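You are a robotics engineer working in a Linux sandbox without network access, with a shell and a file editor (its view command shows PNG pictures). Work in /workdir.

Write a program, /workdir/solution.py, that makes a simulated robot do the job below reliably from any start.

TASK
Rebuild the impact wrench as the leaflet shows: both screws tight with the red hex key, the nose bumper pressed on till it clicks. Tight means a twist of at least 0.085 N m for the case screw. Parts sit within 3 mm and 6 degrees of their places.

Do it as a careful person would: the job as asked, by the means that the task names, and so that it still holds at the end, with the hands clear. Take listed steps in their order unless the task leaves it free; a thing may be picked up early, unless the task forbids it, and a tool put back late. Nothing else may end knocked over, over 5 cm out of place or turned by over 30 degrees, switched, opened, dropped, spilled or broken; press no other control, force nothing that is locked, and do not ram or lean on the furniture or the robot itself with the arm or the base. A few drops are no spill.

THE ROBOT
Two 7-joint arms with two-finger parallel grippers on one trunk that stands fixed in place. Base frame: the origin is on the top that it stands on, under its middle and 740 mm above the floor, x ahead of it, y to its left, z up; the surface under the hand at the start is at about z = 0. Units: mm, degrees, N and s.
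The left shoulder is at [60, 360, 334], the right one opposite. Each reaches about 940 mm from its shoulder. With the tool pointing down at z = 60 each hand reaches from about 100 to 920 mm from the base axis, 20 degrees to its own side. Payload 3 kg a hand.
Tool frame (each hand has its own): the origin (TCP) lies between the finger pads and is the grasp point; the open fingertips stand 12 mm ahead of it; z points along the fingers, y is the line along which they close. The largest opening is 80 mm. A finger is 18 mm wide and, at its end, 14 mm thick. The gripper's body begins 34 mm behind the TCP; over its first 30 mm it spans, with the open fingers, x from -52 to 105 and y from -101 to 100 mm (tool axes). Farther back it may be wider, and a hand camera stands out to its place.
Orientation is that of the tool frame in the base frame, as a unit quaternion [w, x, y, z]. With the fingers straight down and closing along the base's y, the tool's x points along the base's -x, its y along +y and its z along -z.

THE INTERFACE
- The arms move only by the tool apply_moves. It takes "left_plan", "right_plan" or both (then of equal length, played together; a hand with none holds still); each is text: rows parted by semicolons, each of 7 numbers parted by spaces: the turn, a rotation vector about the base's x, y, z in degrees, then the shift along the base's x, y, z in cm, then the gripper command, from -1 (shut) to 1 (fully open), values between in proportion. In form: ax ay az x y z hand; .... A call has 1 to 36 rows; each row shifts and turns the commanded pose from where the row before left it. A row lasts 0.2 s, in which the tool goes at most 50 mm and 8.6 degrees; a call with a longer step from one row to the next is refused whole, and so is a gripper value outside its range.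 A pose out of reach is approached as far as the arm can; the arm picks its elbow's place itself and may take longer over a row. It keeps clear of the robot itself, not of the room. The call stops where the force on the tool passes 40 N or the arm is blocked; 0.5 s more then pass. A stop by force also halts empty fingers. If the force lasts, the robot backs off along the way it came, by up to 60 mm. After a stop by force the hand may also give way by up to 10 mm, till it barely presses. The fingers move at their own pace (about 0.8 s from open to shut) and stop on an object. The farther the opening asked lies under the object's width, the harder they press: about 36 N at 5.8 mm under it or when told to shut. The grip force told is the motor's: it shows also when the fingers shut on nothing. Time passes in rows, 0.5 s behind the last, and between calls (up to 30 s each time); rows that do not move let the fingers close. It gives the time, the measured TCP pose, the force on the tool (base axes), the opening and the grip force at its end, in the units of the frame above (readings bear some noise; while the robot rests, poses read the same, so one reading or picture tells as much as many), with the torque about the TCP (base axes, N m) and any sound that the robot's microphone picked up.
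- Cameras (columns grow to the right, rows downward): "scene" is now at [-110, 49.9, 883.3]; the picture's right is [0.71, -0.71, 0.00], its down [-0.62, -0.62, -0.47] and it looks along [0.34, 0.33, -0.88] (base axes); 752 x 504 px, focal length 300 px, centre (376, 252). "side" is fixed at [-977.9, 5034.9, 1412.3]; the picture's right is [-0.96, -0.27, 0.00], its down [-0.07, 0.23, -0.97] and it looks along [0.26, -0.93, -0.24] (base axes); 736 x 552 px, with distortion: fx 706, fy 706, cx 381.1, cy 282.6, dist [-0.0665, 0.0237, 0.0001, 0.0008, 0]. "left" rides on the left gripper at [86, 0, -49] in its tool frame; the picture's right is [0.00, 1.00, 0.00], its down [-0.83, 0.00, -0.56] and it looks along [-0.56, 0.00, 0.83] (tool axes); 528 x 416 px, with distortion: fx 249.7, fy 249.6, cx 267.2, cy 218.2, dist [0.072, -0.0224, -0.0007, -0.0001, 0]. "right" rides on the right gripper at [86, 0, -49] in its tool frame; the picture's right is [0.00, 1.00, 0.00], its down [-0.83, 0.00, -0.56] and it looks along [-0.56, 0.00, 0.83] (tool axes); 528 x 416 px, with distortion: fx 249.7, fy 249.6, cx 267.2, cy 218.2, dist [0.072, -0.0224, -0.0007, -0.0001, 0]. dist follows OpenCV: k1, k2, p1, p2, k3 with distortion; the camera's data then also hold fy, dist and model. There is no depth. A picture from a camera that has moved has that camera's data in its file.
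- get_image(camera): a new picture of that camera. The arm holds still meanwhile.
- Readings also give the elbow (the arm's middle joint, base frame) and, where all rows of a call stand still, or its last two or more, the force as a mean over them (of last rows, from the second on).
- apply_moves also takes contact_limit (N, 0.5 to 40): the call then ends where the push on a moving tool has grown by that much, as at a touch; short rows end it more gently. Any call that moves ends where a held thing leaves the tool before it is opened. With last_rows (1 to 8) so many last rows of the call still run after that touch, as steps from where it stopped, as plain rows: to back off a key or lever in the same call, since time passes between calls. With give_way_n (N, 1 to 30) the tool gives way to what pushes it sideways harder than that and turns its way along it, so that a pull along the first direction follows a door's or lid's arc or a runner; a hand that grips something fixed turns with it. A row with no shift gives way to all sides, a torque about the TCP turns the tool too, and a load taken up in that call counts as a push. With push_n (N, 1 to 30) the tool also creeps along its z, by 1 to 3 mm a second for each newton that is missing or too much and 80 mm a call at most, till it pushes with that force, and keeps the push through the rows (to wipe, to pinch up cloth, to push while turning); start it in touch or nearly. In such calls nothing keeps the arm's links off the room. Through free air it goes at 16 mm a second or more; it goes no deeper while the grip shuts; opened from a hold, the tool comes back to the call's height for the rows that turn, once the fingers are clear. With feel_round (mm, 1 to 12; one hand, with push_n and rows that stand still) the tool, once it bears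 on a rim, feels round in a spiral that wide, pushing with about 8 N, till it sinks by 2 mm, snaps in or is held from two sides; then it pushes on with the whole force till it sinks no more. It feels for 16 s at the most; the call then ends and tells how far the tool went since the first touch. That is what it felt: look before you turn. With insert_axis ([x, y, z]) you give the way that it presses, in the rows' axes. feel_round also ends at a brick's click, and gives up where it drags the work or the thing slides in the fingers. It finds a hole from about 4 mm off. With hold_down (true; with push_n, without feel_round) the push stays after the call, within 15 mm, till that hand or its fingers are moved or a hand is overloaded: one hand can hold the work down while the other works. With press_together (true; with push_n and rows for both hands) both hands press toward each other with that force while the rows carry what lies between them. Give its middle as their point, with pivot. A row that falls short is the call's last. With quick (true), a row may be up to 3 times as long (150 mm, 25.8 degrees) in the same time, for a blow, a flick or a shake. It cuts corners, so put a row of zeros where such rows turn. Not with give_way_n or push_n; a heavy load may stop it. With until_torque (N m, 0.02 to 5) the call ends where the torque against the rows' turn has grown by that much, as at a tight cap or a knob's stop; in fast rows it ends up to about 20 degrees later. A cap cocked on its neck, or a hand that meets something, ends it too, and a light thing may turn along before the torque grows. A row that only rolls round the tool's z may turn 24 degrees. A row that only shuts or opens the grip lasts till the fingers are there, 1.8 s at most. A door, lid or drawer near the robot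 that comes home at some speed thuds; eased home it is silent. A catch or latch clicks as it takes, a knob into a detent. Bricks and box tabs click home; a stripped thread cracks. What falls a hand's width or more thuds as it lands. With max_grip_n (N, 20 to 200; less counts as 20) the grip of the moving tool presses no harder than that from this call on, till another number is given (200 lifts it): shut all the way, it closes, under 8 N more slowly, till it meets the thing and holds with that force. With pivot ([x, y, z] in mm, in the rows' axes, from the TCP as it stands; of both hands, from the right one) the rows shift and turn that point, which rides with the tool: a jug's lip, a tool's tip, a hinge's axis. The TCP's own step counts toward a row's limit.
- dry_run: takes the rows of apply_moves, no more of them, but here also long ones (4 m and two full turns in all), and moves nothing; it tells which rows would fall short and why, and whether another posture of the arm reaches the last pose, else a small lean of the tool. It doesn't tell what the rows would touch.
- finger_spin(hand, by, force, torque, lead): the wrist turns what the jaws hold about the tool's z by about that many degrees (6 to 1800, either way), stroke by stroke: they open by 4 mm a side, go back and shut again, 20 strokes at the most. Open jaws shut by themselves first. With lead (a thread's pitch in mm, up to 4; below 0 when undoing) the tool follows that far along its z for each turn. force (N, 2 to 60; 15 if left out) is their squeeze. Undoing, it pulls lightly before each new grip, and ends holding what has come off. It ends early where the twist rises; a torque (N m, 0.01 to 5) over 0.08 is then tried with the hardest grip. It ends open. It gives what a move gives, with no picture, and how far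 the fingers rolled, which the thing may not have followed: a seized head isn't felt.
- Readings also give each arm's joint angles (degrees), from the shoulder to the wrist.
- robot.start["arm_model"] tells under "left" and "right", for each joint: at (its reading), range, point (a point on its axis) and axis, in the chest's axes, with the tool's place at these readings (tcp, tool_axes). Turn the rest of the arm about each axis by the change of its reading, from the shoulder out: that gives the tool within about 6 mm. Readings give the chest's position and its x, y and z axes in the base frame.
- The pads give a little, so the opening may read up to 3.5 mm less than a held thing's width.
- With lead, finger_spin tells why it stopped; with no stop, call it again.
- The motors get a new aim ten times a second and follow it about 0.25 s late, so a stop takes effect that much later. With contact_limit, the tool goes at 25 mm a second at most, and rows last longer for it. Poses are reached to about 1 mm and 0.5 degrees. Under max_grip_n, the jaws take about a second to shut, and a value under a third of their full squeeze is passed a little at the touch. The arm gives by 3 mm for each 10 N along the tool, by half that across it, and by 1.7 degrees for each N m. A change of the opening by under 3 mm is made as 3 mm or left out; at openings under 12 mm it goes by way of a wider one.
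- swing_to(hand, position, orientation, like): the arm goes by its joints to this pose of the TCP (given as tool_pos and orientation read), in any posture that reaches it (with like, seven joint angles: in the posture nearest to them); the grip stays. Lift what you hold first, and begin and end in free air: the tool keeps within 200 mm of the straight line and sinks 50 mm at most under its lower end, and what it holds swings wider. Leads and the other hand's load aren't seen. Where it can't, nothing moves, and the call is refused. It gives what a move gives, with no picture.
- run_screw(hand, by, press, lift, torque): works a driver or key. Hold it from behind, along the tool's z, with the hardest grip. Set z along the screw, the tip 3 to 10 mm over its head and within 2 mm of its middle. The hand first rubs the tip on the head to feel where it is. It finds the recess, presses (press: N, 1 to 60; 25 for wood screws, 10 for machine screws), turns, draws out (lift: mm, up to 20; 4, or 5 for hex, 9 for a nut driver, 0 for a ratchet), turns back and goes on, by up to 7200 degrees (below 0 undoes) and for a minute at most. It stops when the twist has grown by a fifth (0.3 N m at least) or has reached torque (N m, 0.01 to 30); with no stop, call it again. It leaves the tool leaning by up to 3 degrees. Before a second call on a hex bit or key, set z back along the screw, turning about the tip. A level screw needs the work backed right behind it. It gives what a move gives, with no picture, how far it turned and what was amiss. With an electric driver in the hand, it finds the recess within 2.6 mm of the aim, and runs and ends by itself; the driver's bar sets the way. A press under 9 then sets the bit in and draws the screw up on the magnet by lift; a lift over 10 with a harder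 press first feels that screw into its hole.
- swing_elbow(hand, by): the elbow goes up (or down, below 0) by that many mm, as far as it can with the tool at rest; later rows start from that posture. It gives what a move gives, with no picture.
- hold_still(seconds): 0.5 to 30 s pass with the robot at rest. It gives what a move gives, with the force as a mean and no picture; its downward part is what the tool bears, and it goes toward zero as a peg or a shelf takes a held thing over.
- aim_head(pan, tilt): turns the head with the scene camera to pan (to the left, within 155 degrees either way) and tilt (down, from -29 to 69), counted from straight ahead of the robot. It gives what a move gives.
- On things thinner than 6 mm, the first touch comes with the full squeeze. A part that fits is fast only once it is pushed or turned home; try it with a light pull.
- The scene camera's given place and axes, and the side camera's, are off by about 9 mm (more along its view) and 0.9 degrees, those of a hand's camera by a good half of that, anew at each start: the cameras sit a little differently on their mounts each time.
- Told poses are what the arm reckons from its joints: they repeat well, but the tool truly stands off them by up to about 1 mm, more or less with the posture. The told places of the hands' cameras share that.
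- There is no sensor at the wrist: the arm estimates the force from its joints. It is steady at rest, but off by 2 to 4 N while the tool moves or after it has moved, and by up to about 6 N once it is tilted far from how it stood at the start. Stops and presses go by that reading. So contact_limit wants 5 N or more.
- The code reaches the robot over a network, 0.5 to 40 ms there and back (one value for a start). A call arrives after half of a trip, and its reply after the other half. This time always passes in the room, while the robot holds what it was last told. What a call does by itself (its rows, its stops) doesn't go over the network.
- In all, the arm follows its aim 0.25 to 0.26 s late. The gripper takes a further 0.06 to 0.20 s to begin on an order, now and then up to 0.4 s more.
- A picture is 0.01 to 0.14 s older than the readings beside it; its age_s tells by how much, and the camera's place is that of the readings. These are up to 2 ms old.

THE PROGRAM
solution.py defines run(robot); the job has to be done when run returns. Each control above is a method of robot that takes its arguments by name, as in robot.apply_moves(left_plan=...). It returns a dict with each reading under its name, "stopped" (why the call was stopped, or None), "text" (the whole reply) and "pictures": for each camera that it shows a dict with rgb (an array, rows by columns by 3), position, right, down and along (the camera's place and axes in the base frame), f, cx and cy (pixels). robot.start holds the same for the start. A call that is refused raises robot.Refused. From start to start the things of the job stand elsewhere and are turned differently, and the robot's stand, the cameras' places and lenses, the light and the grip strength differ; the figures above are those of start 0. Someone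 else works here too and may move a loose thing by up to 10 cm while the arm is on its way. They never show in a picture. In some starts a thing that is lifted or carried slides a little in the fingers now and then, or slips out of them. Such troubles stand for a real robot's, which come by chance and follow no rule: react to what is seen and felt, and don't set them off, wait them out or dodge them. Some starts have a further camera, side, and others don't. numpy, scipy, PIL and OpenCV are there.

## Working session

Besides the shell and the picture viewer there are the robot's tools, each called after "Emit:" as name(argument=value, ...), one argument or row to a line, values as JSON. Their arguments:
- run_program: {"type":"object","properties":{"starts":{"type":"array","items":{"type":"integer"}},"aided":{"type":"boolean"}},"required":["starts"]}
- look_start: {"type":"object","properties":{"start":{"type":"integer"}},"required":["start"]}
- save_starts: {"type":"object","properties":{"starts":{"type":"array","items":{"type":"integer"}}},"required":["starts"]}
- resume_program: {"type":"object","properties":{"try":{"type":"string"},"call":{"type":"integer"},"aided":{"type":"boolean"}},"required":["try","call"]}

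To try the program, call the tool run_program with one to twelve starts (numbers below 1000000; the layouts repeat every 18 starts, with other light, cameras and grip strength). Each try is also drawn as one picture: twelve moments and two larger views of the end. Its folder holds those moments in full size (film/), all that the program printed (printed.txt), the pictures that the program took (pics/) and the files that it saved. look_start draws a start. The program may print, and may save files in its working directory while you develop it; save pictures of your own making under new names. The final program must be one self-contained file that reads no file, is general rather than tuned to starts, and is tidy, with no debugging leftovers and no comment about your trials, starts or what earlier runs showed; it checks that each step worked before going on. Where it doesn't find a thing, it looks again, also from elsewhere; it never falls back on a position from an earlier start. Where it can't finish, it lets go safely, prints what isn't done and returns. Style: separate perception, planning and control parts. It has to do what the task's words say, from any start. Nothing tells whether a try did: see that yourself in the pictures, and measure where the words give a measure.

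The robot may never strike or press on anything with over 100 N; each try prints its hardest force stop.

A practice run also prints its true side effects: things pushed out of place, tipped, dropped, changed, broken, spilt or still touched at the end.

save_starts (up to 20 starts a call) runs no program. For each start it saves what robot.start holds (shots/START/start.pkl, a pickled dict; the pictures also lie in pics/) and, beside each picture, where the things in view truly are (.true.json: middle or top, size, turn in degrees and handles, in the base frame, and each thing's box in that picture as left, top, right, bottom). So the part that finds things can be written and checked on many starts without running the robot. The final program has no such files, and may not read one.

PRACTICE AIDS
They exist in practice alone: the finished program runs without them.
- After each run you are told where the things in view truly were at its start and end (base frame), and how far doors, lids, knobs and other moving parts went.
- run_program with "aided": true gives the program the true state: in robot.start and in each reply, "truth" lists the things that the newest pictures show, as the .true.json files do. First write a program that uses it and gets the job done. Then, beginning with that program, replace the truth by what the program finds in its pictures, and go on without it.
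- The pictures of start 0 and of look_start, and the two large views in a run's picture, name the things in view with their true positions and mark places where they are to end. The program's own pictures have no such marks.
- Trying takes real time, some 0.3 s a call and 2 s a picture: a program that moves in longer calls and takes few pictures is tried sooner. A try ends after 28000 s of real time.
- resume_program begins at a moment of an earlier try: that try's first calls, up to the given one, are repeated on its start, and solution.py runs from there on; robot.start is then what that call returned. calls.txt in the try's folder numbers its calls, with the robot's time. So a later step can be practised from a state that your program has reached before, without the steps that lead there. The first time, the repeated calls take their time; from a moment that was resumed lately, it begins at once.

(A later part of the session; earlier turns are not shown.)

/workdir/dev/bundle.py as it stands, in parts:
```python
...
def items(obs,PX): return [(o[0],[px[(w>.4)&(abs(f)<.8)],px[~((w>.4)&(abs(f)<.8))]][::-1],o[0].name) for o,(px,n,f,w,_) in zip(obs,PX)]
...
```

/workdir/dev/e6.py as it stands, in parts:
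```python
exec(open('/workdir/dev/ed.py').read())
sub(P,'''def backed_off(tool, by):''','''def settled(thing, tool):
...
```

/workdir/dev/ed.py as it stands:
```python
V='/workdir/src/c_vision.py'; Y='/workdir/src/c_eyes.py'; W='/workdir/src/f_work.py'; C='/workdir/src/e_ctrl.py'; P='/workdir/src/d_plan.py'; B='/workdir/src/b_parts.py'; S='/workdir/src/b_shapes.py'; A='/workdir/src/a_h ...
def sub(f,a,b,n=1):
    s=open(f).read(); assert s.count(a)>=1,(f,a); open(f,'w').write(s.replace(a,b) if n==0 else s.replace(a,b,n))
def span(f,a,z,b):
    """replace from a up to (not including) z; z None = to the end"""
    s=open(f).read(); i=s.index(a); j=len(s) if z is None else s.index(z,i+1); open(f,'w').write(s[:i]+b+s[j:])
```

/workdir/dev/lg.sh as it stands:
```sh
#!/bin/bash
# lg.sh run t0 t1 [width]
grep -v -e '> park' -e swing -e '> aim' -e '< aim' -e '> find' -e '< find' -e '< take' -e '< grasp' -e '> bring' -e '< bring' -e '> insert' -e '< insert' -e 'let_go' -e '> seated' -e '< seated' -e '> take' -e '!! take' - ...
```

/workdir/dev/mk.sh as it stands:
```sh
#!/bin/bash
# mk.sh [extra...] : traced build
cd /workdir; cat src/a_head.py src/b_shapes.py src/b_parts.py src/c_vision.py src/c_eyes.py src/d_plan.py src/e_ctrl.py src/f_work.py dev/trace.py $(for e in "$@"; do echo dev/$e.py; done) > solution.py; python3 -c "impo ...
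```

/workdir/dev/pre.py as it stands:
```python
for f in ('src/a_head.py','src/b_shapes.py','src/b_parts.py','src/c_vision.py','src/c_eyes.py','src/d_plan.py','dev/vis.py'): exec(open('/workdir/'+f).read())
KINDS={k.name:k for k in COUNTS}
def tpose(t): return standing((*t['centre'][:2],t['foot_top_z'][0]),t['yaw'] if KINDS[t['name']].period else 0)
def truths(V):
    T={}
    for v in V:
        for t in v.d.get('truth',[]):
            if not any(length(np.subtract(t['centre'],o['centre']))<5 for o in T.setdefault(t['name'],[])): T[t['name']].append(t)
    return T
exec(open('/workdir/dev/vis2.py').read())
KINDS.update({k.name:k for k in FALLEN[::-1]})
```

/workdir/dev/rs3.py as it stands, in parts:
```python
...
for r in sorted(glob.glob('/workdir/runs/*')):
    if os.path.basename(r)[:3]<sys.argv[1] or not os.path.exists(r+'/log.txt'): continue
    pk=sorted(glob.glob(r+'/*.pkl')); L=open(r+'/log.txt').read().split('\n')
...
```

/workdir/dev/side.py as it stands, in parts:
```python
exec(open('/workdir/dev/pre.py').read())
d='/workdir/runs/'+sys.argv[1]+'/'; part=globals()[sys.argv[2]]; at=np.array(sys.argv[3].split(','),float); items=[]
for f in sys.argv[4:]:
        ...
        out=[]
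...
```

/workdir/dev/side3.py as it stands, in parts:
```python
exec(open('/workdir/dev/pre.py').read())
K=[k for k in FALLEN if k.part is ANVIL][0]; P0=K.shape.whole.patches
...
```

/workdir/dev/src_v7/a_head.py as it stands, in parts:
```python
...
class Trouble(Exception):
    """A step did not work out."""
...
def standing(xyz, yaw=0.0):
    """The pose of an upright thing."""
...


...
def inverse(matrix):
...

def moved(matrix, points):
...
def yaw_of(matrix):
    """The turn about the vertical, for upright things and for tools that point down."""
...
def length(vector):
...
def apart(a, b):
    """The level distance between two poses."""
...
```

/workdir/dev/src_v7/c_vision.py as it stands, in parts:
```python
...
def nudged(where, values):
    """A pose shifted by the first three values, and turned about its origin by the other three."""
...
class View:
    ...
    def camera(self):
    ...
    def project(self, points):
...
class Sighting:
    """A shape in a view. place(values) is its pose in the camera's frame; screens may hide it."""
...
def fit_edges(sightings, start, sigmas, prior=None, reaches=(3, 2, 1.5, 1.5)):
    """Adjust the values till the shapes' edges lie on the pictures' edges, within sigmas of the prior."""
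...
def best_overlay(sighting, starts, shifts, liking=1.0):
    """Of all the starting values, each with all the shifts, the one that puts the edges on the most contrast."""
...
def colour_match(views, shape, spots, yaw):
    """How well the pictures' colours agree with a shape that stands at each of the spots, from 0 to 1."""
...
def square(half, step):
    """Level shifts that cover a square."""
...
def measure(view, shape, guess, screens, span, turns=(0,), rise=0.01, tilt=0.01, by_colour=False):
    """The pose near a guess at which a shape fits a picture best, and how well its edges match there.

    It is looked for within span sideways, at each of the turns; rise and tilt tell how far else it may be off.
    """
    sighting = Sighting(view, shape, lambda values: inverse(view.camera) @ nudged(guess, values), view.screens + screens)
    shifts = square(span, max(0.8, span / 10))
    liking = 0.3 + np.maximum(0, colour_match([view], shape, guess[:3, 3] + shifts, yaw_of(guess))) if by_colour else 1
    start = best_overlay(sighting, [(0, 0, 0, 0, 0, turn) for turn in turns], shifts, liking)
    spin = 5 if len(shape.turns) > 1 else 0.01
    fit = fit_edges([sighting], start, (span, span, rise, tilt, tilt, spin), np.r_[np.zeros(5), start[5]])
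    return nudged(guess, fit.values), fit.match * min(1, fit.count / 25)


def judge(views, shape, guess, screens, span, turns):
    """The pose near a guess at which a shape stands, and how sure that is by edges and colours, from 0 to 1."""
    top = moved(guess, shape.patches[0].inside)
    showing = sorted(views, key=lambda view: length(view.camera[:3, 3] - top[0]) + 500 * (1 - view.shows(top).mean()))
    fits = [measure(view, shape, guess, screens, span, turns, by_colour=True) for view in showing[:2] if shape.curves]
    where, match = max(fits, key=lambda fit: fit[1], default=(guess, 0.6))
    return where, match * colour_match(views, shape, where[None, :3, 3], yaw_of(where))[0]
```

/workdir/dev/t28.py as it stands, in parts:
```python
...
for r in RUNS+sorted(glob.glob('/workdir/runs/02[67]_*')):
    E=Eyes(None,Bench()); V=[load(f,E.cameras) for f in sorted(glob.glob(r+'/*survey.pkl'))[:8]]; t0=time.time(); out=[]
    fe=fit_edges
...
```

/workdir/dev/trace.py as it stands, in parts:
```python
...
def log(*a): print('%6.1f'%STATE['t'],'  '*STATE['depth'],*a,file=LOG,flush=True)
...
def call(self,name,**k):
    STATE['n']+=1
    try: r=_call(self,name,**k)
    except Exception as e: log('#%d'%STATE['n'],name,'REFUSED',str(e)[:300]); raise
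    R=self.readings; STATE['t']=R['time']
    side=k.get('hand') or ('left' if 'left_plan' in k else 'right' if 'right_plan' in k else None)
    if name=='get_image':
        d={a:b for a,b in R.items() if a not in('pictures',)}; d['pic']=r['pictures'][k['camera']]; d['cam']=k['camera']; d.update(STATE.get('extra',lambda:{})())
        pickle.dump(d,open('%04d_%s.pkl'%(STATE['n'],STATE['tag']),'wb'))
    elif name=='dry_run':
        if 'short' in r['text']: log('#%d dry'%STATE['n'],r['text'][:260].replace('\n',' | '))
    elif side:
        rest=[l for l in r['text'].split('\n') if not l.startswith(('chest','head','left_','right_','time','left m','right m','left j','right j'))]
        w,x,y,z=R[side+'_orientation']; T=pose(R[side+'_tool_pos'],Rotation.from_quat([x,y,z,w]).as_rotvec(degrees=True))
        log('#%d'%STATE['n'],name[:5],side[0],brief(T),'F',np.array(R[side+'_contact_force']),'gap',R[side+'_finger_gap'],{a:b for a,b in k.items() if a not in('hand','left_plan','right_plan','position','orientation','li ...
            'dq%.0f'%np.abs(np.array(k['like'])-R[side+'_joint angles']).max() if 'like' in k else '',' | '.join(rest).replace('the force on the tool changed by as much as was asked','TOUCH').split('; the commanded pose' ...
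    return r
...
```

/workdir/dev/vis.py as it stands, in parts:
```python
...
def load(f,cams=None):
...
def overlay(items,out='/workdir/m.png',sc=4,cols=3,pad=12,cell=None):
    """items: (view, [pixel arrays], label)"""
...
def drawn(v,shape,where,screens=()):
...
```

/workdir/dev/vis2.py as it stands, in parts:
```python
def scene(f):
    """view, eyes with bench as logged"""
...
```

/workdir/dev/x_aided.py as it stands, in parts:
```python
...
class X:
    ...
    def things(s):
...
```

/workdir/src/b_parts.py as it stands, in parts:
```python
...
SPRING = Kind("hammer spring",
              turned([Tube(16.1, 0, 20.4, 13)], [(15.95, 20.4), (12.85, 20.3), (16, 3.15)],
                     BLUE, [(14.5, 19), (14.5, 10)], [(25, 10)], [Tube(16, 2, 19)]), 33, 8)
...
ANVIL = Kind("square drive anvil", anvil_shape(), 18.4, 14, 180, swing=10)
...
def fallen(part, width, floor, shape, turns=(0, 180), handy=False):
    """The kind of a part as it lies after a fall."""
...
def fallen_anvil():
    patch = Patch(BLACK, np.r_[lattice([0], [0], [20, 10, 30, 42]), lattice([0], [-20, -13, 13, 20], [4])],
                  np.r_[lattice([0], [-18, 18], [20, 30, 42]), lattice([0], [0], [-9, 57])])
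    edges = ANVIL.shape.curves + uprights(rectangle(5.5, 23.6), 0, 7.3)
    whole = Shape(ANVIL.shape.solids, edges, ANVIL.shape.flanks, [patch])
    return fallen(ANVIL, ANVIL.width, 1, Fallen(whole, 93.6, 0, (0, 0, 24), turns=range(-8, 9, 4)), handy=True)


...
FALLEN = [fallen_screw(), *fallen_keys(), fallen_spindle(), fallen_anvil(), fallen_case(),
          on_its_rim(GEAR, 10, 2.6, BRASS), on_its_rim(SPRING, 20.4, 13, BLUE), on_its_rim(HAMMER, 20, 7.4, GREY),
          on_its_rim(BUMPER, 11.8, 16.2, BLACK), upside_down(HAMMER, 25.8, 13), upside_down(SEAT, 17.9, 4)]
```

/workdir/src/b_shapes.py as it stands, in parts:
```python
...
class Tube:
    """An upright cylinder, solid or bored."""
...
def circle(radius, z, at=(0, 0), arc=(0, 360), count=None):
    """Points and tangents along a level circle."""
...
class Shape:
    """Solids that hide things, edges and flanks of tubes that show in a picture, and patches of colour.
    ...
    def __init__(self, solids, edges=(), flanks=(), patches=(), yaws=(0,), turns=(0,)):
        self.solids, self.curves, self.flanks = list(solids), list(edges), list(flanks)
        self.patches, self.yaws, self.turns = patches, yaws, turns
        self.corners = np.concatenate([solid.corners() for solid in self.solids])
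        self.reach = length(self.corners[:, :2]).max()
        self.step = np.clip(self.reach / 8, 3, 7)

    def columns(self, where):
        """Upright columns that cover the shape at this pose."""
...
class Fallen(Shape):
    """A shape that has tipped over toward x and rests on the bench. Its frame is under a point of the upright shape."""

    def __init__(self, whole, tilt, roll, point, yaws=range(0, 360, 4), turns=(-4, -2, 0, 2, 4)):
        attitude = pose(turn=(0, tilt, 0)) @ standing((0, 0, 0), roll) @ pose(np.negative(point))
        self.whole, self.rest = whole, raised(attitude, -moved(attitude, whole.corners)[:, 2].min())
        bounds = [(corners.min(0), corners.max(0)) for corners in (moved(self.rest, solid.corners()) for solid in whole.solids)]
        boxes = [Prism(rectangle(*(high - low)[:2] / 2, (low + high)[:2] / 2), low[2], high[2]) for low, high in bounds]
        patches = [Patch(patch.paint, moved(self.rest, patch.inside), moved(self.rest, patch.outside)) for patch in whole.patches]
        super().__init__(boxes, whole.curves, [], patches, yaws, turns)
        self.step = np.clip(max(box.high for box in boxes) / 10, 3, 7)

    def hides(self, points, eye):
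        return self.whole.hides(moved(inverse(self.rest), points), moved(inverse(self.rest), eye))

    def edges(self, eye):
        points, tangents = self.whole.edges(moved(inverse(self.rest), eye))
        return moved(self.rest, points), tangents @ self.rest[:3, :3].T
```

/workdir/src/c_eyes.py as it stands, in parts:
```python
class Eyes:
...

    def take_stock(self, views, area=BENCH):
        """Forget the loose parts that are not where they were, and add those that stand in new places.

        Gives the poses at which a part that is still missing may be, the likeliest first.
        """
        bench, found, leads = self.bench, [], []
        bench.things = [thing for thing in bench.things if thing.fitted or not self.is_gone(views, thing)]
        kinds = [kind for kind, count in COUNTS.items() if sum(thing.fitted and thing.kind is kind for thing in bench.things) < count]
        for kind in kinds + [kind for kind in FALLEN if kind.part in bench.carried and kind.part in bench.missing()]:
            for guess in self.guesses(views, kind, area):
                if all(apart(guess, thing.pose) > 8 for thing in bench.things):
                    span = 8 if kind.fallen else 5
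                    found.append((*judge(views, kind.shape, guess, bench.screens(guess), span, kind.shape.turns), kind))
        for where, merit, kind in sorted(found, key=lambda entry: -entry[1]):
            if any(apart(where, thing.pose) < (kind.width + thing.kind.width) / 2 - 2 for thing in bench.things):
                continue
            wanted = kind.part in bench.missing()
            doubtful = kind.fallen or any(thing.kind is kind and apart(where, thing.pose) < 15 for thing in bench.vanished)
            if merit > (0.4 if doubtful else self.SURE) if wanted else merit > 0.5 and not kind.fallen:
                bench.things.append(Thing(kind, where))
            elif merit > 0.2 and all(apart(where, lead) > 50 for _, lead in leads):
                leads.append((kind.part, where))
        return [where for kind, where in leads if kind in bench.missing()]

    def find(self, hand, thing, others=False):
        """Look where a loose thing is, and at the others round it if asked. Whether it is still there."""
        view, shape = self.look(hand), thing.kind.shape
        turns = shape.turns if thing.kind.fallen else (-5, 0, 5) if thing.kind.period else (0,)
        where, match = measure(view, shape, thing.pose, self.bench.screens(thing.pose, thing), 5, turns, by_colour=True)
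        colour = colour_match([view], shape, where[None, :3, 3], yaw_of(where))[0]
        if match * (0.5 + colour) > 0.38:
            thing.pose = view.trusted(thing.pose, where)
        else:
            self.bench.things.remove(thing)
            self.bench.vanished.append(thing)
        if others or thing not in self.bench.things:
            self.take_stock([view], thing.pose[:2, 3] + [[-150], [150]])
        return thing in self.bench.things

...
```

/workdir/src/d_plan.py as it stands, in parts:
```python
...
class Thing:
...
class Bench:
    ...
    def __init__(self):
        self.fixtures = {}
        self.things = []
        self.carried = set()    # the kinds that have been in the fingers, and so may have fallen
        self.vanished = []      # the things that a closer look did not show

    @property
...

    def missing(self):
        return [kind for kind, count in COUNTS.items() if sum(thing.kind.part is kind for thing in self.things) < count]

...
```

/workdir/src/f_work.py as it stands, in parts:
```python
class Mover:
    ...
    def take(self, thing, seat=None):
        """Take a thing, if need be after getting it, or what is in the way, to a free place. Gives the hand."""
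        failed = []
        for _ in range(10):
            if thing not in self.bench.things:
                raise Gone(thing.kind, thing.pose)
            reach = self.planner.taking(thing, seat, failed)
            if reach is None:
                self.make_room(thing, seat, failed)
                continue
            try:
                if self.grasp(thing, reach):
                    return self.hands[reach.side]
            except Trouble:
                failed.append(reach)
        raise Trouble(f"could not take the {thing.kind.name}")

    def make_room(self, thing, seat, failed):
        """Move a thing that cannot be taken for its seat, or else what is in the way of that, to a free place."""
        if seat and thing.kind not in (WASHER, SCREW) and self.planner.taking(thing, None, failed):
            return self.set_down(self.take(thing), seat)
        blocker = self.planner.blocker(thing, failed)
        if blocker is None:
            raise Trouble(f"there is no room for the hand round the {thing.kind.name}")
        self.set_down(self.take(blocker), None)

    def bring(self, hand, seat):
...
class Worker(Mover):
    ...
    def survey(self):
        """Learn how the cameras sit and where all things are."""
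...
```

View /workdir/m.png

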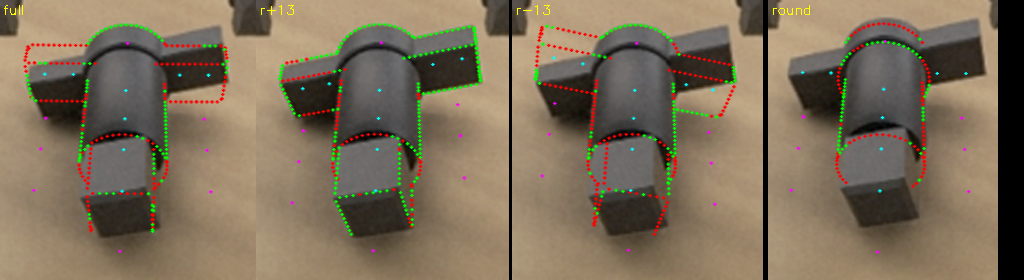

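```bash
cd /workdir && cat > /tmp/e7.py <<'EOF'
exec(open('/workdir/dev/ed.py').read())
sub(S,'''        self.step = np.clip(self.reach / 8, 3, 7)
''','''        self.step = np.clip(self.reach / 8, 3, 7)
        self.looks = [self]
''')
sub(S,'''    """A shape that has tipped over toward x and rests on the bench. Its frame is under a point of the upright shape."""

    def __init__(self, whole, tilt, roll, point, yaws=range(0, 360, 4), turns=(-4, -2, 0, 2, 4)):
''','''    """A shape that has tipped over toward x and rests on the bench. Its frame is under a point of the upright shape.

    If it can rock about its own axis, it has further looks for that.
    """

    def __init__(self, whole, tilt, roll, point, yaws=range(0, 360, 4), turns=(-4, -2, 0, 2, 4), rocks=()):
''')
sub(S,'''/ 10, 3, 7)
''','''/ 10, 3, 7)
        self.looks += [Fallen(whole, tilt, roll + rock, point) for rock in rocks]
''')
sub(B,'''    return fallen(ANVIL, ANVIL.width, 1, Fallen(whole, 93.6, 0, (0, 0, 24), turns=range(-8, 9, 4)), handy=True)
''','''    shape = Fallen(whole, 93.6, 0, (0, 0, 24), range(0, 360, 6), range(-12, 13, 4), (-13, -6.5, 6.5, 13))
    return fallen(ANVIL, ANVIL.width, 1, shape, handy=True)
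''')
span(V,"    sighting = Sighting(view, shape, lambda values: inverse(view.camera) @ nudged(guess, values)","def judge(",'''    shifts, spin, fits = square(span, max(0.8, span / 10)), 5 if len(shape.turns) > 1 else 0.01, []
    liking = 0.3 + np.maximum(0, colour_match([view], shape, guess[:3, 3] + shifts, yaw_of(guess))) if by_colour else 1
    for look in shape.looks:
        sighting = Sighting(view, look, lambda values: inverse(view.camera) @ nudged(guess, values), view.screens + screens)
        start = best_overlay(sighting, [(0, 0, 0, 0, 0, turn) for turn in turns], shifts, liking)
        fits.append(fit_edges([sighting], start, (span, span, rise, tilt, tilt, spin), np.r_[np.zeros(5), start[5]]))
    fit = max(fits, key=lambda fit: fit.match)
    return nudged(guess, fit.values), fit.match * min(1, fit.count / 25)


''')
span(Y,"            wanted = kind.part in bench.missing()","        return [where for kind, where in leads",'''            if merit > self.merit_needed(views, kind, where):
                bench.things.append(Thing(kind, where))
            elif merit > 0.2 and all(apart(where, lead) > 50 for _, lead in leads):
                leads.append((kind.part, where))
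''')
sub(Y,"    def take_stock(",'''    def merit_needed(self, views, kind, where):
        """How sure a find has to be: more so if it is one too many, or in a place that has misled before."""
        if min(length(view.camera[:3, 3] - where[:3, 3]) for view in views) > 520:
            return 1
        if kind.part not in self.bench.missing():
            return 1 if kind.fallen else 0.5
        doubts = sum(thing.kind is kind and apart(where, thing.pose) < 15 for thing in self.bench.doubted)
        return self.SURE + 0.06 * (kind.fallen + doubts)

    def take_stock(''')
sub(Y,'''            self.bench.things.remove(thing)
            self.bench.vanished.append(thing)
''','''            self.bench.doubt(thing)
''')
sub(P,"        self.vanished = []      # the things that a closer look did not show\n","        self.doubted = []       # the things that may have been seen wrongly\n")
sub(P,'''    def missing(self):''','''    def doubt(self, thing):
        self.things.remove(thing)
        self.doubted.append(thing)

    def missing(self):''')
sub(W,'''        if blocker is None:
            raise Trouble(f"there is no room for the hand round the {thing.kind.name}")
''','''        if blocker is None:
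            self.bench.doubt(thing)
            raise Trouble(f"there is no room for the hand round the {thing.kind.name}")
''')
sub(W,'''        raise Trouble(f"could not take the {thing.kind.name}")''','''        raise Trouble(f"could not take the {thing.kind.name}")''')
EOF
python3 /tmp/e7.py && python3 - <<'EOF'
exec(open('/workdir/dev/pre.py').read())
# farthest distance of any real part from its nearest survey view
import collections
out=[]
for r in sorted(glob.glob('/workdir/runs/03[3-9]*'))+sorted(glob.glob('/workdir/runs/04[0]*')):
    fs=sorted(glob.glob(r+'/*survey.pkl')); 
    if len(fs)<6: continue
    C=[pickle.load(open(f,'rb'))['pic']['position'] for f in fs]
    P=[[float(x) for x in m] for m in __import__('re').findall(r'STOCK \+ \w+<(\S+) (\S+) (\S+)',open(r+'/log.txt').read())[:14]]
    if P: out.append(round(max(min(length(np.subtract(c,p)) for c in C) for p in P)))
print(out)
EOF
sed -i 's/^_todo=.*/_todo=[SPRING,ANVIL,CASE,BUMPER]/' dev/x_tip.py; bash dev/mk.sh x_tip
```

```text
[373, 366, 374, 389, 383, 363, 391, 372, 392, 372, 407, 369, 407, 367, 363, 375, 372, 360, 370, 373, 365, 390, 376, 372, 360, 373]
```

Emit:
run_program(
  starts=[94,95],
  aided=true,
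)

```text
start 94: the program ran to its end; ended at 769 s after 466 calls; force stops 0; side effects: none; picture: runs/044_start94/film.png
truly, at the start (base frame, mm): planet gear middle [342.0, -67.0, 5.0], turned -78.0 degrees; planet gear middle [267.0, 423.0, 5.0], turned 43.0 degrees; planet gear middle [375.0, 253.0, 5.0], turned -38.0 degrees; ring gear spindle middle [180.0, 171.0, 34.0], turned 32.0 degrees; spring seat middle [395.0, 355.0, 6.0], turned 111.0 degrees; hammer spring middle [207.0, 336.0, 11.0], turned 138.0 degrees; striking hammer middle [295.0, 260.0, 13.0], turned -59.0 degrees; square drive anvil middle [457.0, 284.0, 25.0], turned 90.0 degrees; thrust washer middle [290.0, -25.0, 14.0], turned -90.0 degrees; hammer case middle [404.0, -173.0, 46.0], turned -146.0 degrees; case screw middle [225.0, -85.0, 40.0], turned -90.0 degrees; nose bumper middle [416.0, -25.0, 6.0], turned -149.0 degrees; leaflet middle [609.0, 131.0, 133.0], turned -89.0 degrees; red hex key middle [225.0, -210.0, 62.0], turned 0.0 degrees
truly, at the end (base frame, mm): planet gear middle [278.0, 112.0, 75.0], turned -108.0 degrees; planet gear middle [278.0, 89.0, 75.0], turned 119.0 degrees; planet gear middle [298.0, 100.0, 75.0], turned -68.0 degrees; ring gear spindle middle [285.0, 100.0, 104.0], turned -73.0 degrees; spring seat middle [285.0, 100.0, 92.0], turned 141.0 degrees; hammer spring middle [286.0, 100.0, 100.0], turned 41.0 degrees; striking hammer middle [286.0, 100.0, 125.0], turned -90.0 degrees; square drive anvil middle [433.0, -357.0, 15.0], turned 88.0 degrees; thrust washer middle [290.0, -25.0, 14.0], turned -90.0 degrees; hammer case middle [404.0, -173.0, 46.0], turned -146.0 degrees; case screw middle [225.0, -85.0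, 40.0], turned -90.0 degrees; case screw middle [225.0, -135.0, 40.0], turned -90.0 degrees; nose bumper middle [416.0, -25.0, 6.0], turned -149.0 degrees; red hex key middle [225.0, -210.0, 62.0], turned 0.0 degrees; leaflet middle [609.0, 131.0, 133.0], turned -89.0 degrees
t278 #194 Gone the hammer spring does not stay where it is meant to be
t320 #220 Gone the fallen hammer spring does not stay where it is meant to be
t408 #291 Gone the square drive anvil does not stay where it is meant to be
t417 #297 Gone the square drive anvil does not stay where it is meant to be
t433 #307 Gone the square drive anvil does not stay where it is meant to be
t445 #314 Gone the square drive anvil does not stay where it is meant to be
t623 #406 Trouble there is no room for the hand round the square drive anvil
t732 #445 Gone the fallen square drive anvil does not stay where it is meant to be
t752 #455 Gone the square drive anvil does not stay where it is meant to be
t762 #462 Gone the square drive anvil does not stay where it is meant to be
t762 #462 Trouble the square drive anvil does not stay where it is meant to be
Stopped because the square drive anvil does not stay where it is meant to be. Not done: fit a square drive anvil; fit a thrust washer; fit a hammer case; fit a case screw; fit a case screw; tighten a case screw; tighten a case screw; put the key back; press the nose bumper on.

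start 95: the program ran to its end; ended at 1780 s after 1064 calls; force stops 0; side effects: none; picture: runs/044_start95/film.png
truly, at the start (base frame, mm): planet gear middle [347.0, -264.0, 5.0], turned -118.0 degrees; planet gear middle [230.0, 17.0, 5.0], turned -164.0 degrees; planet gear middle [322.0, 64.0, 5.0], turned -132.0 degrees; ring gear spindle middle [387.0, 24.0, 34.0], turned 171.0 degrees; spring seat middle [164.0, -22.0, 6.0], turned -73.0 degrees; hammer spring middle [171.0, 251.0, 11.0], turned 80.0 degrees; striking hammer middle [179.0, 139.0, 13.0], turned -146.0 degrees; square drive anvil middle [411.0, 97.0, 25.0], turned 143.0 degrees; thrust washer middle [290.0, -225.0, 14.0], turned -90.0 degrees; hammer case middle [419.0, -265.0, 46.0], turned 82.0 degrees; case screw middle [225.0, -285.0, 40.0], turned -90.0 degrees; nose bumper middle [100.0, -226.0, 6.0], turned 10.0 degrees; leaflet middle [657.0, -159.0, 133.0], turned -96.0 degrees; red hex key middle [225.0, -410.0, 62.0], turned 0.0 degrees
truly, at the end (base frame, mm): planet gear middle [278.0, -112.0, 75.0], turned 142.0 degrees; planet gear middle [298.0, -100.0, 75.0], turned -134.0 degrees; planet gear middle [278.0, -88.0, 75.0], turned 153.0 degrees; ring gear spindle middle [284.0, -99.0, 104.0], turned 66.0 degrees; spring seat middle [285.0, -99.0, 92.0], turned -147.0 degrees; hammer spring middle [285.0, -98.0, 100.0], turned -97.0 degrees; striking hammer middle [284.0, -99.0, 125.0], turned -90.0 degrees; square drive anvil middle [284.0, -100.0, 155.0], turned 90.0 degrees; thrust washer middle [284.0, -99.0, 140.0], turned -46.0 degrees; hammer case middle [285.0, -100.0, 116.0], turned 90.0 degrees; case screw middle [285.0, -59.0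, 100.0], turned -82.0 degrees; case screw middle [285.0, -141.0, 100.0], turned 112.0 degrees; nose bumper middle [285.0, -100.0, 154.0], turned -64.0 degrees; red hex key middle [224.0, -412.0, 62.0], turned 1.0 degrees
t269 #199 Gone the hammer spring does not stay where it is meant to be
t288 #209 Gone the fallen hammer spring does not stay where it is meant to be
t382 #270 Trouble the hammer spring does not go in
t487 #343 Trouble the hammer spring does not go in
t520 #371 Trouble the fingers did not get round the hammer spring
t534 #383 Trouble the fingers did not get round the hammer spring
t542 #390 Gone the hammer spring does not stay where it is meant to be
t585 #419 Gone the fallen hammer spring does not stay where it is meant to be
t628 #456 Gone the striking hammer does not stay where it is meant to be
t683 #504 Gone the square drive anvil does not stay where it is meant to be
t730 #532 Gone the fallen square drive anvil does not stay where it is meant to be
t817 #605 Gone the hammer case does not stay where it is meant to be
t853 #628 Gone the fallen hammer case does not stay where it is meant to be
t1730 #1026 Gone the nose bumper does not stay where it is meant to be
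```

```bash
cd /workdir; cp -r src dev/src_v8; F='WAY\|LEVEL\|gap [78][09]'; bash dev/lg.sh 044_start95 285 390 140 | grep -v "$F" | cut -c1-130 | head -36; python3 dev/side.py 044_start94 ANVIL 433,-357 $(ls runs/044_start94/*.pkl | sed 's/.*\///' | awk -F_ '$1>291 && $1<306{print $1}')
```

```text
288 #208 r <326.2 278.8 130.4 y-92.2 t14> F [-0.2 -0.6 -0.3] gap 49 
288 M fixture m0.37 [0.4 -0.7 0 0 0 -0.3] <326.7 247.7 0 y90.7 t0>
288 STOCK + spring<326.3 243.2 0 y0 t0> err[0.3 -3.8 -5.8] yaw0 tilt90
290 #211 r <326.2 278.9 142.1 y-92.2 t14> F [0.3 0 -1.8] gap 49 
290 > search <326.3 248.4 0 y91 t0>
290 > fit hammer spring seat<0 0 20 y0 t0>
290 > grasp spring<326.3 243.2 0 y0 t0> Reach(right <326.3 243.2 20 y-105 t0> hover112 c25 q[68 33 -2 102 2 45 -190.])
294 #213 r <326.1 243.1 131.8 y-104.8 t0.1> F [0.4 -0.5 -0.4] gap 49 
294 M hammer spring m0.38 [0.5 2.3 0 0 0 0 ] err[0.8 -1.5 -5.8] yaw0 tilt90
296 #215 r <327.7 245.7 60.7 y-105.3 t0.1> F [1.3 -0.6 0 ] gap 49 
296 M hammer spring m0.46 [-0.9 -1.8 0 0 0 0 ] err[-0.2 -3.3 -5.8] yaw0 tilt90
299 #218 r <326.2 243.7 20.1 y-105.3 t0.1> F [0.2 0.2 0.4] gap 49 {cl: 8} 
300 #219 r <326.2 243.7 20 y-105.3 t0.1> F [0.2 0.2 0.4] gap 31.5 
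301 #220 r <325.9 243.3 24.9 y-105.3 t0.1> F [0.3 -1.3 -1.7] gap 31.5 
303 #222 r <326.2 243.2 139.6 y-105.3 t0.1> F [-0.1 -1.4 -0.6] gap 31.5 
306 #224 r <285 -99.2 179.7 y-119.5 t0> F [1.1 -0.8 0.6] gap 31.5 
307 grip m0.27 [-0.3 0 0.1 0 0 0 ] err[-2.9 -5.4 -6.2] yaw0 tilt89
307 M fixture m0.81 [0.7 0.2 -0.3 0 0 0.2] <285.4 -99.5 69.7 y0.4 t0>
308 #228 r <285.1 -99.8 163.3 y-119.5 t0> F [1 -1.5 -0.8] gap 31.5 
308 grip m0.26 [-0.2 0 0.1 0 0 0 ] err[-2.8 -5.5 -6.7] yaw0 tilt89
308 M fixture m0.80 [0.7 0.1 -0.5 0 0 0.2] <285.4 -99.6 69.5 y0.4 t0>
309 #230 r <284.9 -100.1 161.2 y-119.5 t0> F [1.4 -0.8 -0.1] gap 31.5 
309 MISS spring r 6.50 tool 6.48 -0.41 grip 6.13 -0.29 tilt 89
311 #231 r <285.3 -99.1 157.4 y-120 t0.1> F [1 -0.6 -0.2] gap 31.5 {cl: 6} T
312 #232 r <285.7 -99 157.4 y-120 t0.1> F [-0.2 0 4.5] gap 31.5 {push: 7} 
312 grip m0.25 [-0.1 -0.1 0.1 0 0 0 ] err[-3.3 -5.8 -6.5] yaw0 tilt89
329 #234 r <288.3 -99 156.8 y-120.7 t0.2> F [0.7 0.3 4.2] gap 31.4 {push: 10, feel: 3} went: [2.6, 0, -0.6]
329 grip m0.26 [0 0.3 0.2 0 -0.1 0 ] err[-2.6 -5.8 -6 ] yaw0 tilt87
329 > draw_out right seat<284.7 -99.7 90 y0.3 t0>
330 #236 r <287.3 -99.3 161.4 y-120.1 t0.1> F [0.7 -1 -1.8] gap 31.4 
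331 #238 r <287.2 -99.5 167.8 y-120.1 t0.1> F [0.7 -0.9 -1.7] gap 31.4 
332 #240 r <285.1 -100.3 180.1 y-119.6 t0.2> F [0.2 -0.1 -1.1] gap 31.4 
332 grip m0.27 [-0.1 0.1 0.1 0 0 0 ] err[-2.9 -5.8 -6.3] yaw0 tilt87
332 M fixture m0.80 [0.7 0.1 -0.6 0 0 0.1] <285.4 -99.6 69.4 y0.4 t0>
333 #244 r <285 -99.2 162.7 y-119.6 t0.1> F [0.5 -1 0.3] gap 31.4 
333 grip m0.26 [0.1 0.2 0.1 0 -0.1 0 ] err[-2.7 -6 -6.2] yaw0 tilt87
0294 square drive 0.41/c0.86(433,-357,90) 0.21/c0.64(407,-24,-12)
0294 fallen squar 0.20/c0.67(410,-17,27)
0297 square drive 0.17/c0.53(693,-549,92) 0.17/c0.71(423,-363,61)
0297 fallen squar 0.36/c0.81(618,-548,40) 0.16/c0.63(422,-360,156)
0302 square drive 0.39/c0.86(434,-357,90) 0.35/c0.90(417,-34,96)
0302 fallen squar 0.24/c0.63(216,-32,84)
0304 square drive 0.38/c0.89(431,-357,91) 0.32/c0.78(415,-33,90)
0304 fallen squar 0.14/c0.71(233,-215,173)
```

View /workdir/m.png

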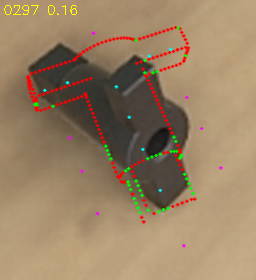

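```bash
cd /workdir && cat > dev/side4.py <<'EOF'
exec(open('/workdir/dev/pre.py').read())
K=[k for k in FALLEN if k.part is SPRING][0]; items=[]
def mk(h,r,bore,fl):
    t=Tube(r,0,h,bore); return Fallen(Shape([t],[circle(rim,z) for rim in (r,bore) for z in (0,h)],[t]*fl,K.shape.whole.patches),90,0,(0,0,h/2),range(0,180,15),range(-30,31,6))
M={'now':K.shape,'21.5':mk(21.6,15.9,13,1),'22':mk(22,16,12.9,1),'21n':mk(21,15.9,13,0)}
for run,lo,hi in (('044_start95',199,216),('044_start94',194,212),('044_start95',390,410)):
  for f in sorted(glob.glob('/workdir/runs/%s/*.pkl'%run)):
    if not lo<int(os.path.basename(f)[:4])<hi: continue
    v,E,H=scene(f); T=[t for t in v.d['truth'] if t['name']=='hammer spring']
    if not T or T[0]['tilt']!=90: continue
    c=np.array(T[0]['centre'])*(1,1,0); o=[]
    for n,s in M.items():
        w,m=measure(v,s,standing(c,0),[],3,range(-90,90,6),by_colour=False); cc=colour_match([v],s,w[None,:3,3],yaw_of(w))[0]
        o.append('%s m%.2f c%.2f d%.1f y%.0f'%(n,m,cc,length(w[:3,3]-c),yaw_of(w)))
        if n=='now' and len(items)<4: p=s.patches[0]; items.append((v,drawn(v,s,w)+[v.project(moved(w,p.inside)),v.project(moved(w,p.outside))],v.name[:4]))
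    w,m=measure(v,SPRING.shape,standing(c,0),[],6,by_colour=True)
    print(v.name[:9],' | '.join(o),'| up m%.2f c%.2f'%(m,colour_match([v],SPRING.shape,w[None,:3,3],0)[0]))
overlay(items,cols=4,cell=280)
EOF
python3 dev/side4.py
```

```text
0203_sear now m0.75 c1.00 d0.8 y-92 | 21.5 m0.66 c1.00 d1.0 y-91 | 22 m0.62 c1.00 d1.2 y-91 | 21n m0.72 c1.00 d1.0 y-92 | up m0.34 c0.48
0205_find now m0.54 c1.00 d1.5 y-89 | 21.5 m0.58 c1.00 d2.1 y-89 | 22 m0.59 c1.00 d2.3 y-89 | 21n m0.41 c1.00 d1.7 y-96 | up m0.25 c0.75
0209_find now m0.38 c0.50 d0.8 y-90 | 21.5 m0.44 c0.50 d1.1 y-90 | 22 m0.43 c0.50 d1.4 y-90 | 21n m0.38 c0.50 d0.9 y-89 | up m0.44 c0.71
0214_find now m0.37 c1.00 d1.4 y-90 | 21.5 m0.37 c1.00 d0.4 y-90 | 22 m0.32 c1.00 d0.8 y-87 | 21n m0.34 c1.00 d1.2 y-89 | up m0.40 c0.94
0197_sear now m0.69 c1.00 d2.3 y4 | 21.5 m0.56 c1.00 d1.3 y-3 | 22 m0.56 c1.00 d1.6 y-3 | 21n m0.67 c1.00 d2.6 y4 | up m0.47 c0.50
0199_find now m0.45 c1.00 d1.4 y-1 | 21.5 m0.40 c1.00 d1.1 y-0 | 22 m0.37 c1.00 d0.9 y-0 | 21n m0.44 c1.00 d2.5 y3 | up m0.33 c0.69
0203_find now m0.55 c0.50 d1.1 y1 | 21.5 m0.43 c0.75 d1.3 y-0 | 22 m0.42 c0.50 d1.3 y-0 | 21n m0.51 c0.50 d1.5 y0 | up m0.49 c0.75
0205_find now m0.58 c0.69 d1.4 y2 | 21.5 m0.53 c0.71 d2.6 y1 | 22 m0.58 c0.50 d2.7 y1 | 21n m0.51 c0.70 d2.2 y1 | up m0.40 c0.75
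0395_sear now m0.69 c1.00 d1.0 y46 | 21.5 m0.58 c1.00 d1.8 y47 | 22 m0.55 c1.00 d2.1 y47 | 21n m0.64 c1.00 d1.2 y46 | up m0.35 c0.50
0397_find now m0.58 c1.00 d0.8 y42 | 21.5 m0.50 c1.00 d0.4 y43 | 22 m0.47 c1.00 d0.5 y43 | 21n m0.57 c1.00 d0.7 y42 | up m0.30 c0.69
0401_find now m0.44 c0.75 d1.6 y48 | 21.5 m0.42 c0.50 d0.8 y47 | 22 m0.41 c0.50 d1.2 y47 | 21n m0.34 c0.50 d0.5 y48 | up m0.38 c0.91
0403_find now m0.49 c0.50 d1.7 y47 | 21.5 m0.43 c0.55 d2.2 y46 | 22 m0.49 c0.50 d1.9 y48 | 21n m0.41 c0.50 d1.8 y46 | up m0.31 c0.87
```

View /workdir/m.png

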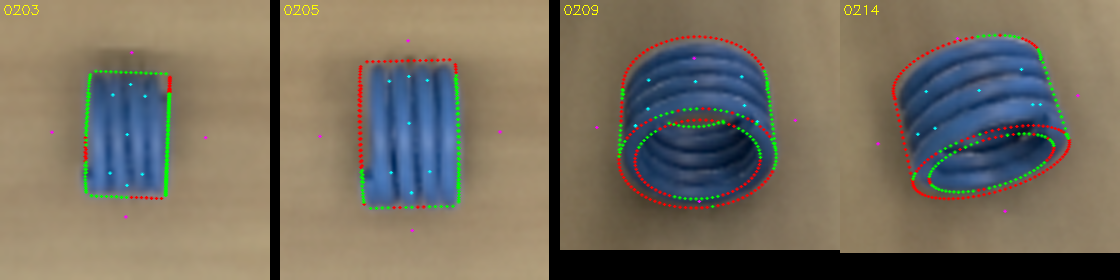

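```bash
cd /workdir; wc -l src/*.py; cat dev/mk.sh; cat dev/ed.py; ls; ls dev
```

```text
   102 src/a_head.py
   278 src/b_parts.py
   182 src/b_shapes.py
   190 src/c_eyes.py
   288 src/c_vision.py
   705 src/d_plan.py
   140 src/e_ctrl.py
   484 src/f_work.py
  2369 total
#!/bin/bash
# mk.sh [extra...] : traced build
cd /workdir; cat src/a_head.py src/b_shapes.py src/b_parts.py src/c_vision.py src/c_eyes.py src/d_plan.py src/e_ctrl.py src/f_work.py dev/trace.py $(for e in "$@"; do echo dev/$e.py; done) > solution.py; python3 -c "import ast;ast.parse(open('solution.py').read())"
V='/workdir/src/c_vision.py'; Y='/workdir/src/c_eyes.py'; W='/workdir/src/f_work.py'; C='/workdir/src/e_ctrl.py'; P='/workdir/src/d_plan.py'; B='/workdir/src/b_parts.py'; S='/workdir/src/b_shapes.py'; A='/workdir/src/a_head.py'; T='/workdir/dev/trace.py'
def sub(f,a,b,n=1):
    s=open(f).read(); assert s.count(a)>=1,(f,a); open(f,'w').write(s.replace(a,b) if n==0 else s.replace(a,b,n))
def span(f,a,z,b):
    """replace from a up to (not including) z; z None = to the end"""
    s=open(f).read(); i=s.index(a); j=len(s) if z is None else s.index(z,i+1); open(f,'w').write(s[:i]+b+s[j:])
dev
m.png
m0.png
m1.png
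m2.png
pics
runs
shots
solution.py
src
start0
bundle.py
cal2.pkl
crop.py
d_plan_old.py
depth.py
det10.pkl
dims.py
e1.py
e10.py
e11.py
e12.py
e13.py
e14.py
e15.py
e16.py
e2.py
e3.py
e4.py
e5.py
e6.py
e7.py
e8.py
e9.py
ed.py
kin0.py
lg.sh
lib0.py
mk.sh
mont.py
mounts.pkl
off.py
padcal.pkl
pre.py
res.py
rs.py
rs2.py
rs3.py
show.py
side.py
side2.py
side3.py
side4.py
slides.py
slips.py
src_v1
src_v2
src_v3
src_v4
src_v5
src_v6
src_v7
src_v8
stub.py
t10.py
t11.py
t12.py
t13.py
t14.py
t15.py
t16.py
t17.py
t18.py
t19.py
t20.py
t21.py
t22.py
t23.py
t24.py
t25.py
t26.py
t27.py
t28.py
t29.py
t3.py
t30.py
t31.py
t32.py
t33.py
t34.py
t35.py
t36.py
t37.py
t4.py
t40.py
t41.py
t42.py
t43.py
t44.py
t45.py
t46.py
t5.py
t50.py
t51.py
t52.py
t53.py
t54.py
t55.py
t56.py
t57.py
t58.py
t6.py
t7.py
t8.py
t9.py
t_kin.py
t_kin2.py
tr.py
trace.py
vis.py
vis2.py
x_aided.py
x_drop.py
x_fall.py
x_key.py
x_res.py
x_slip.py
x_tip.py
```

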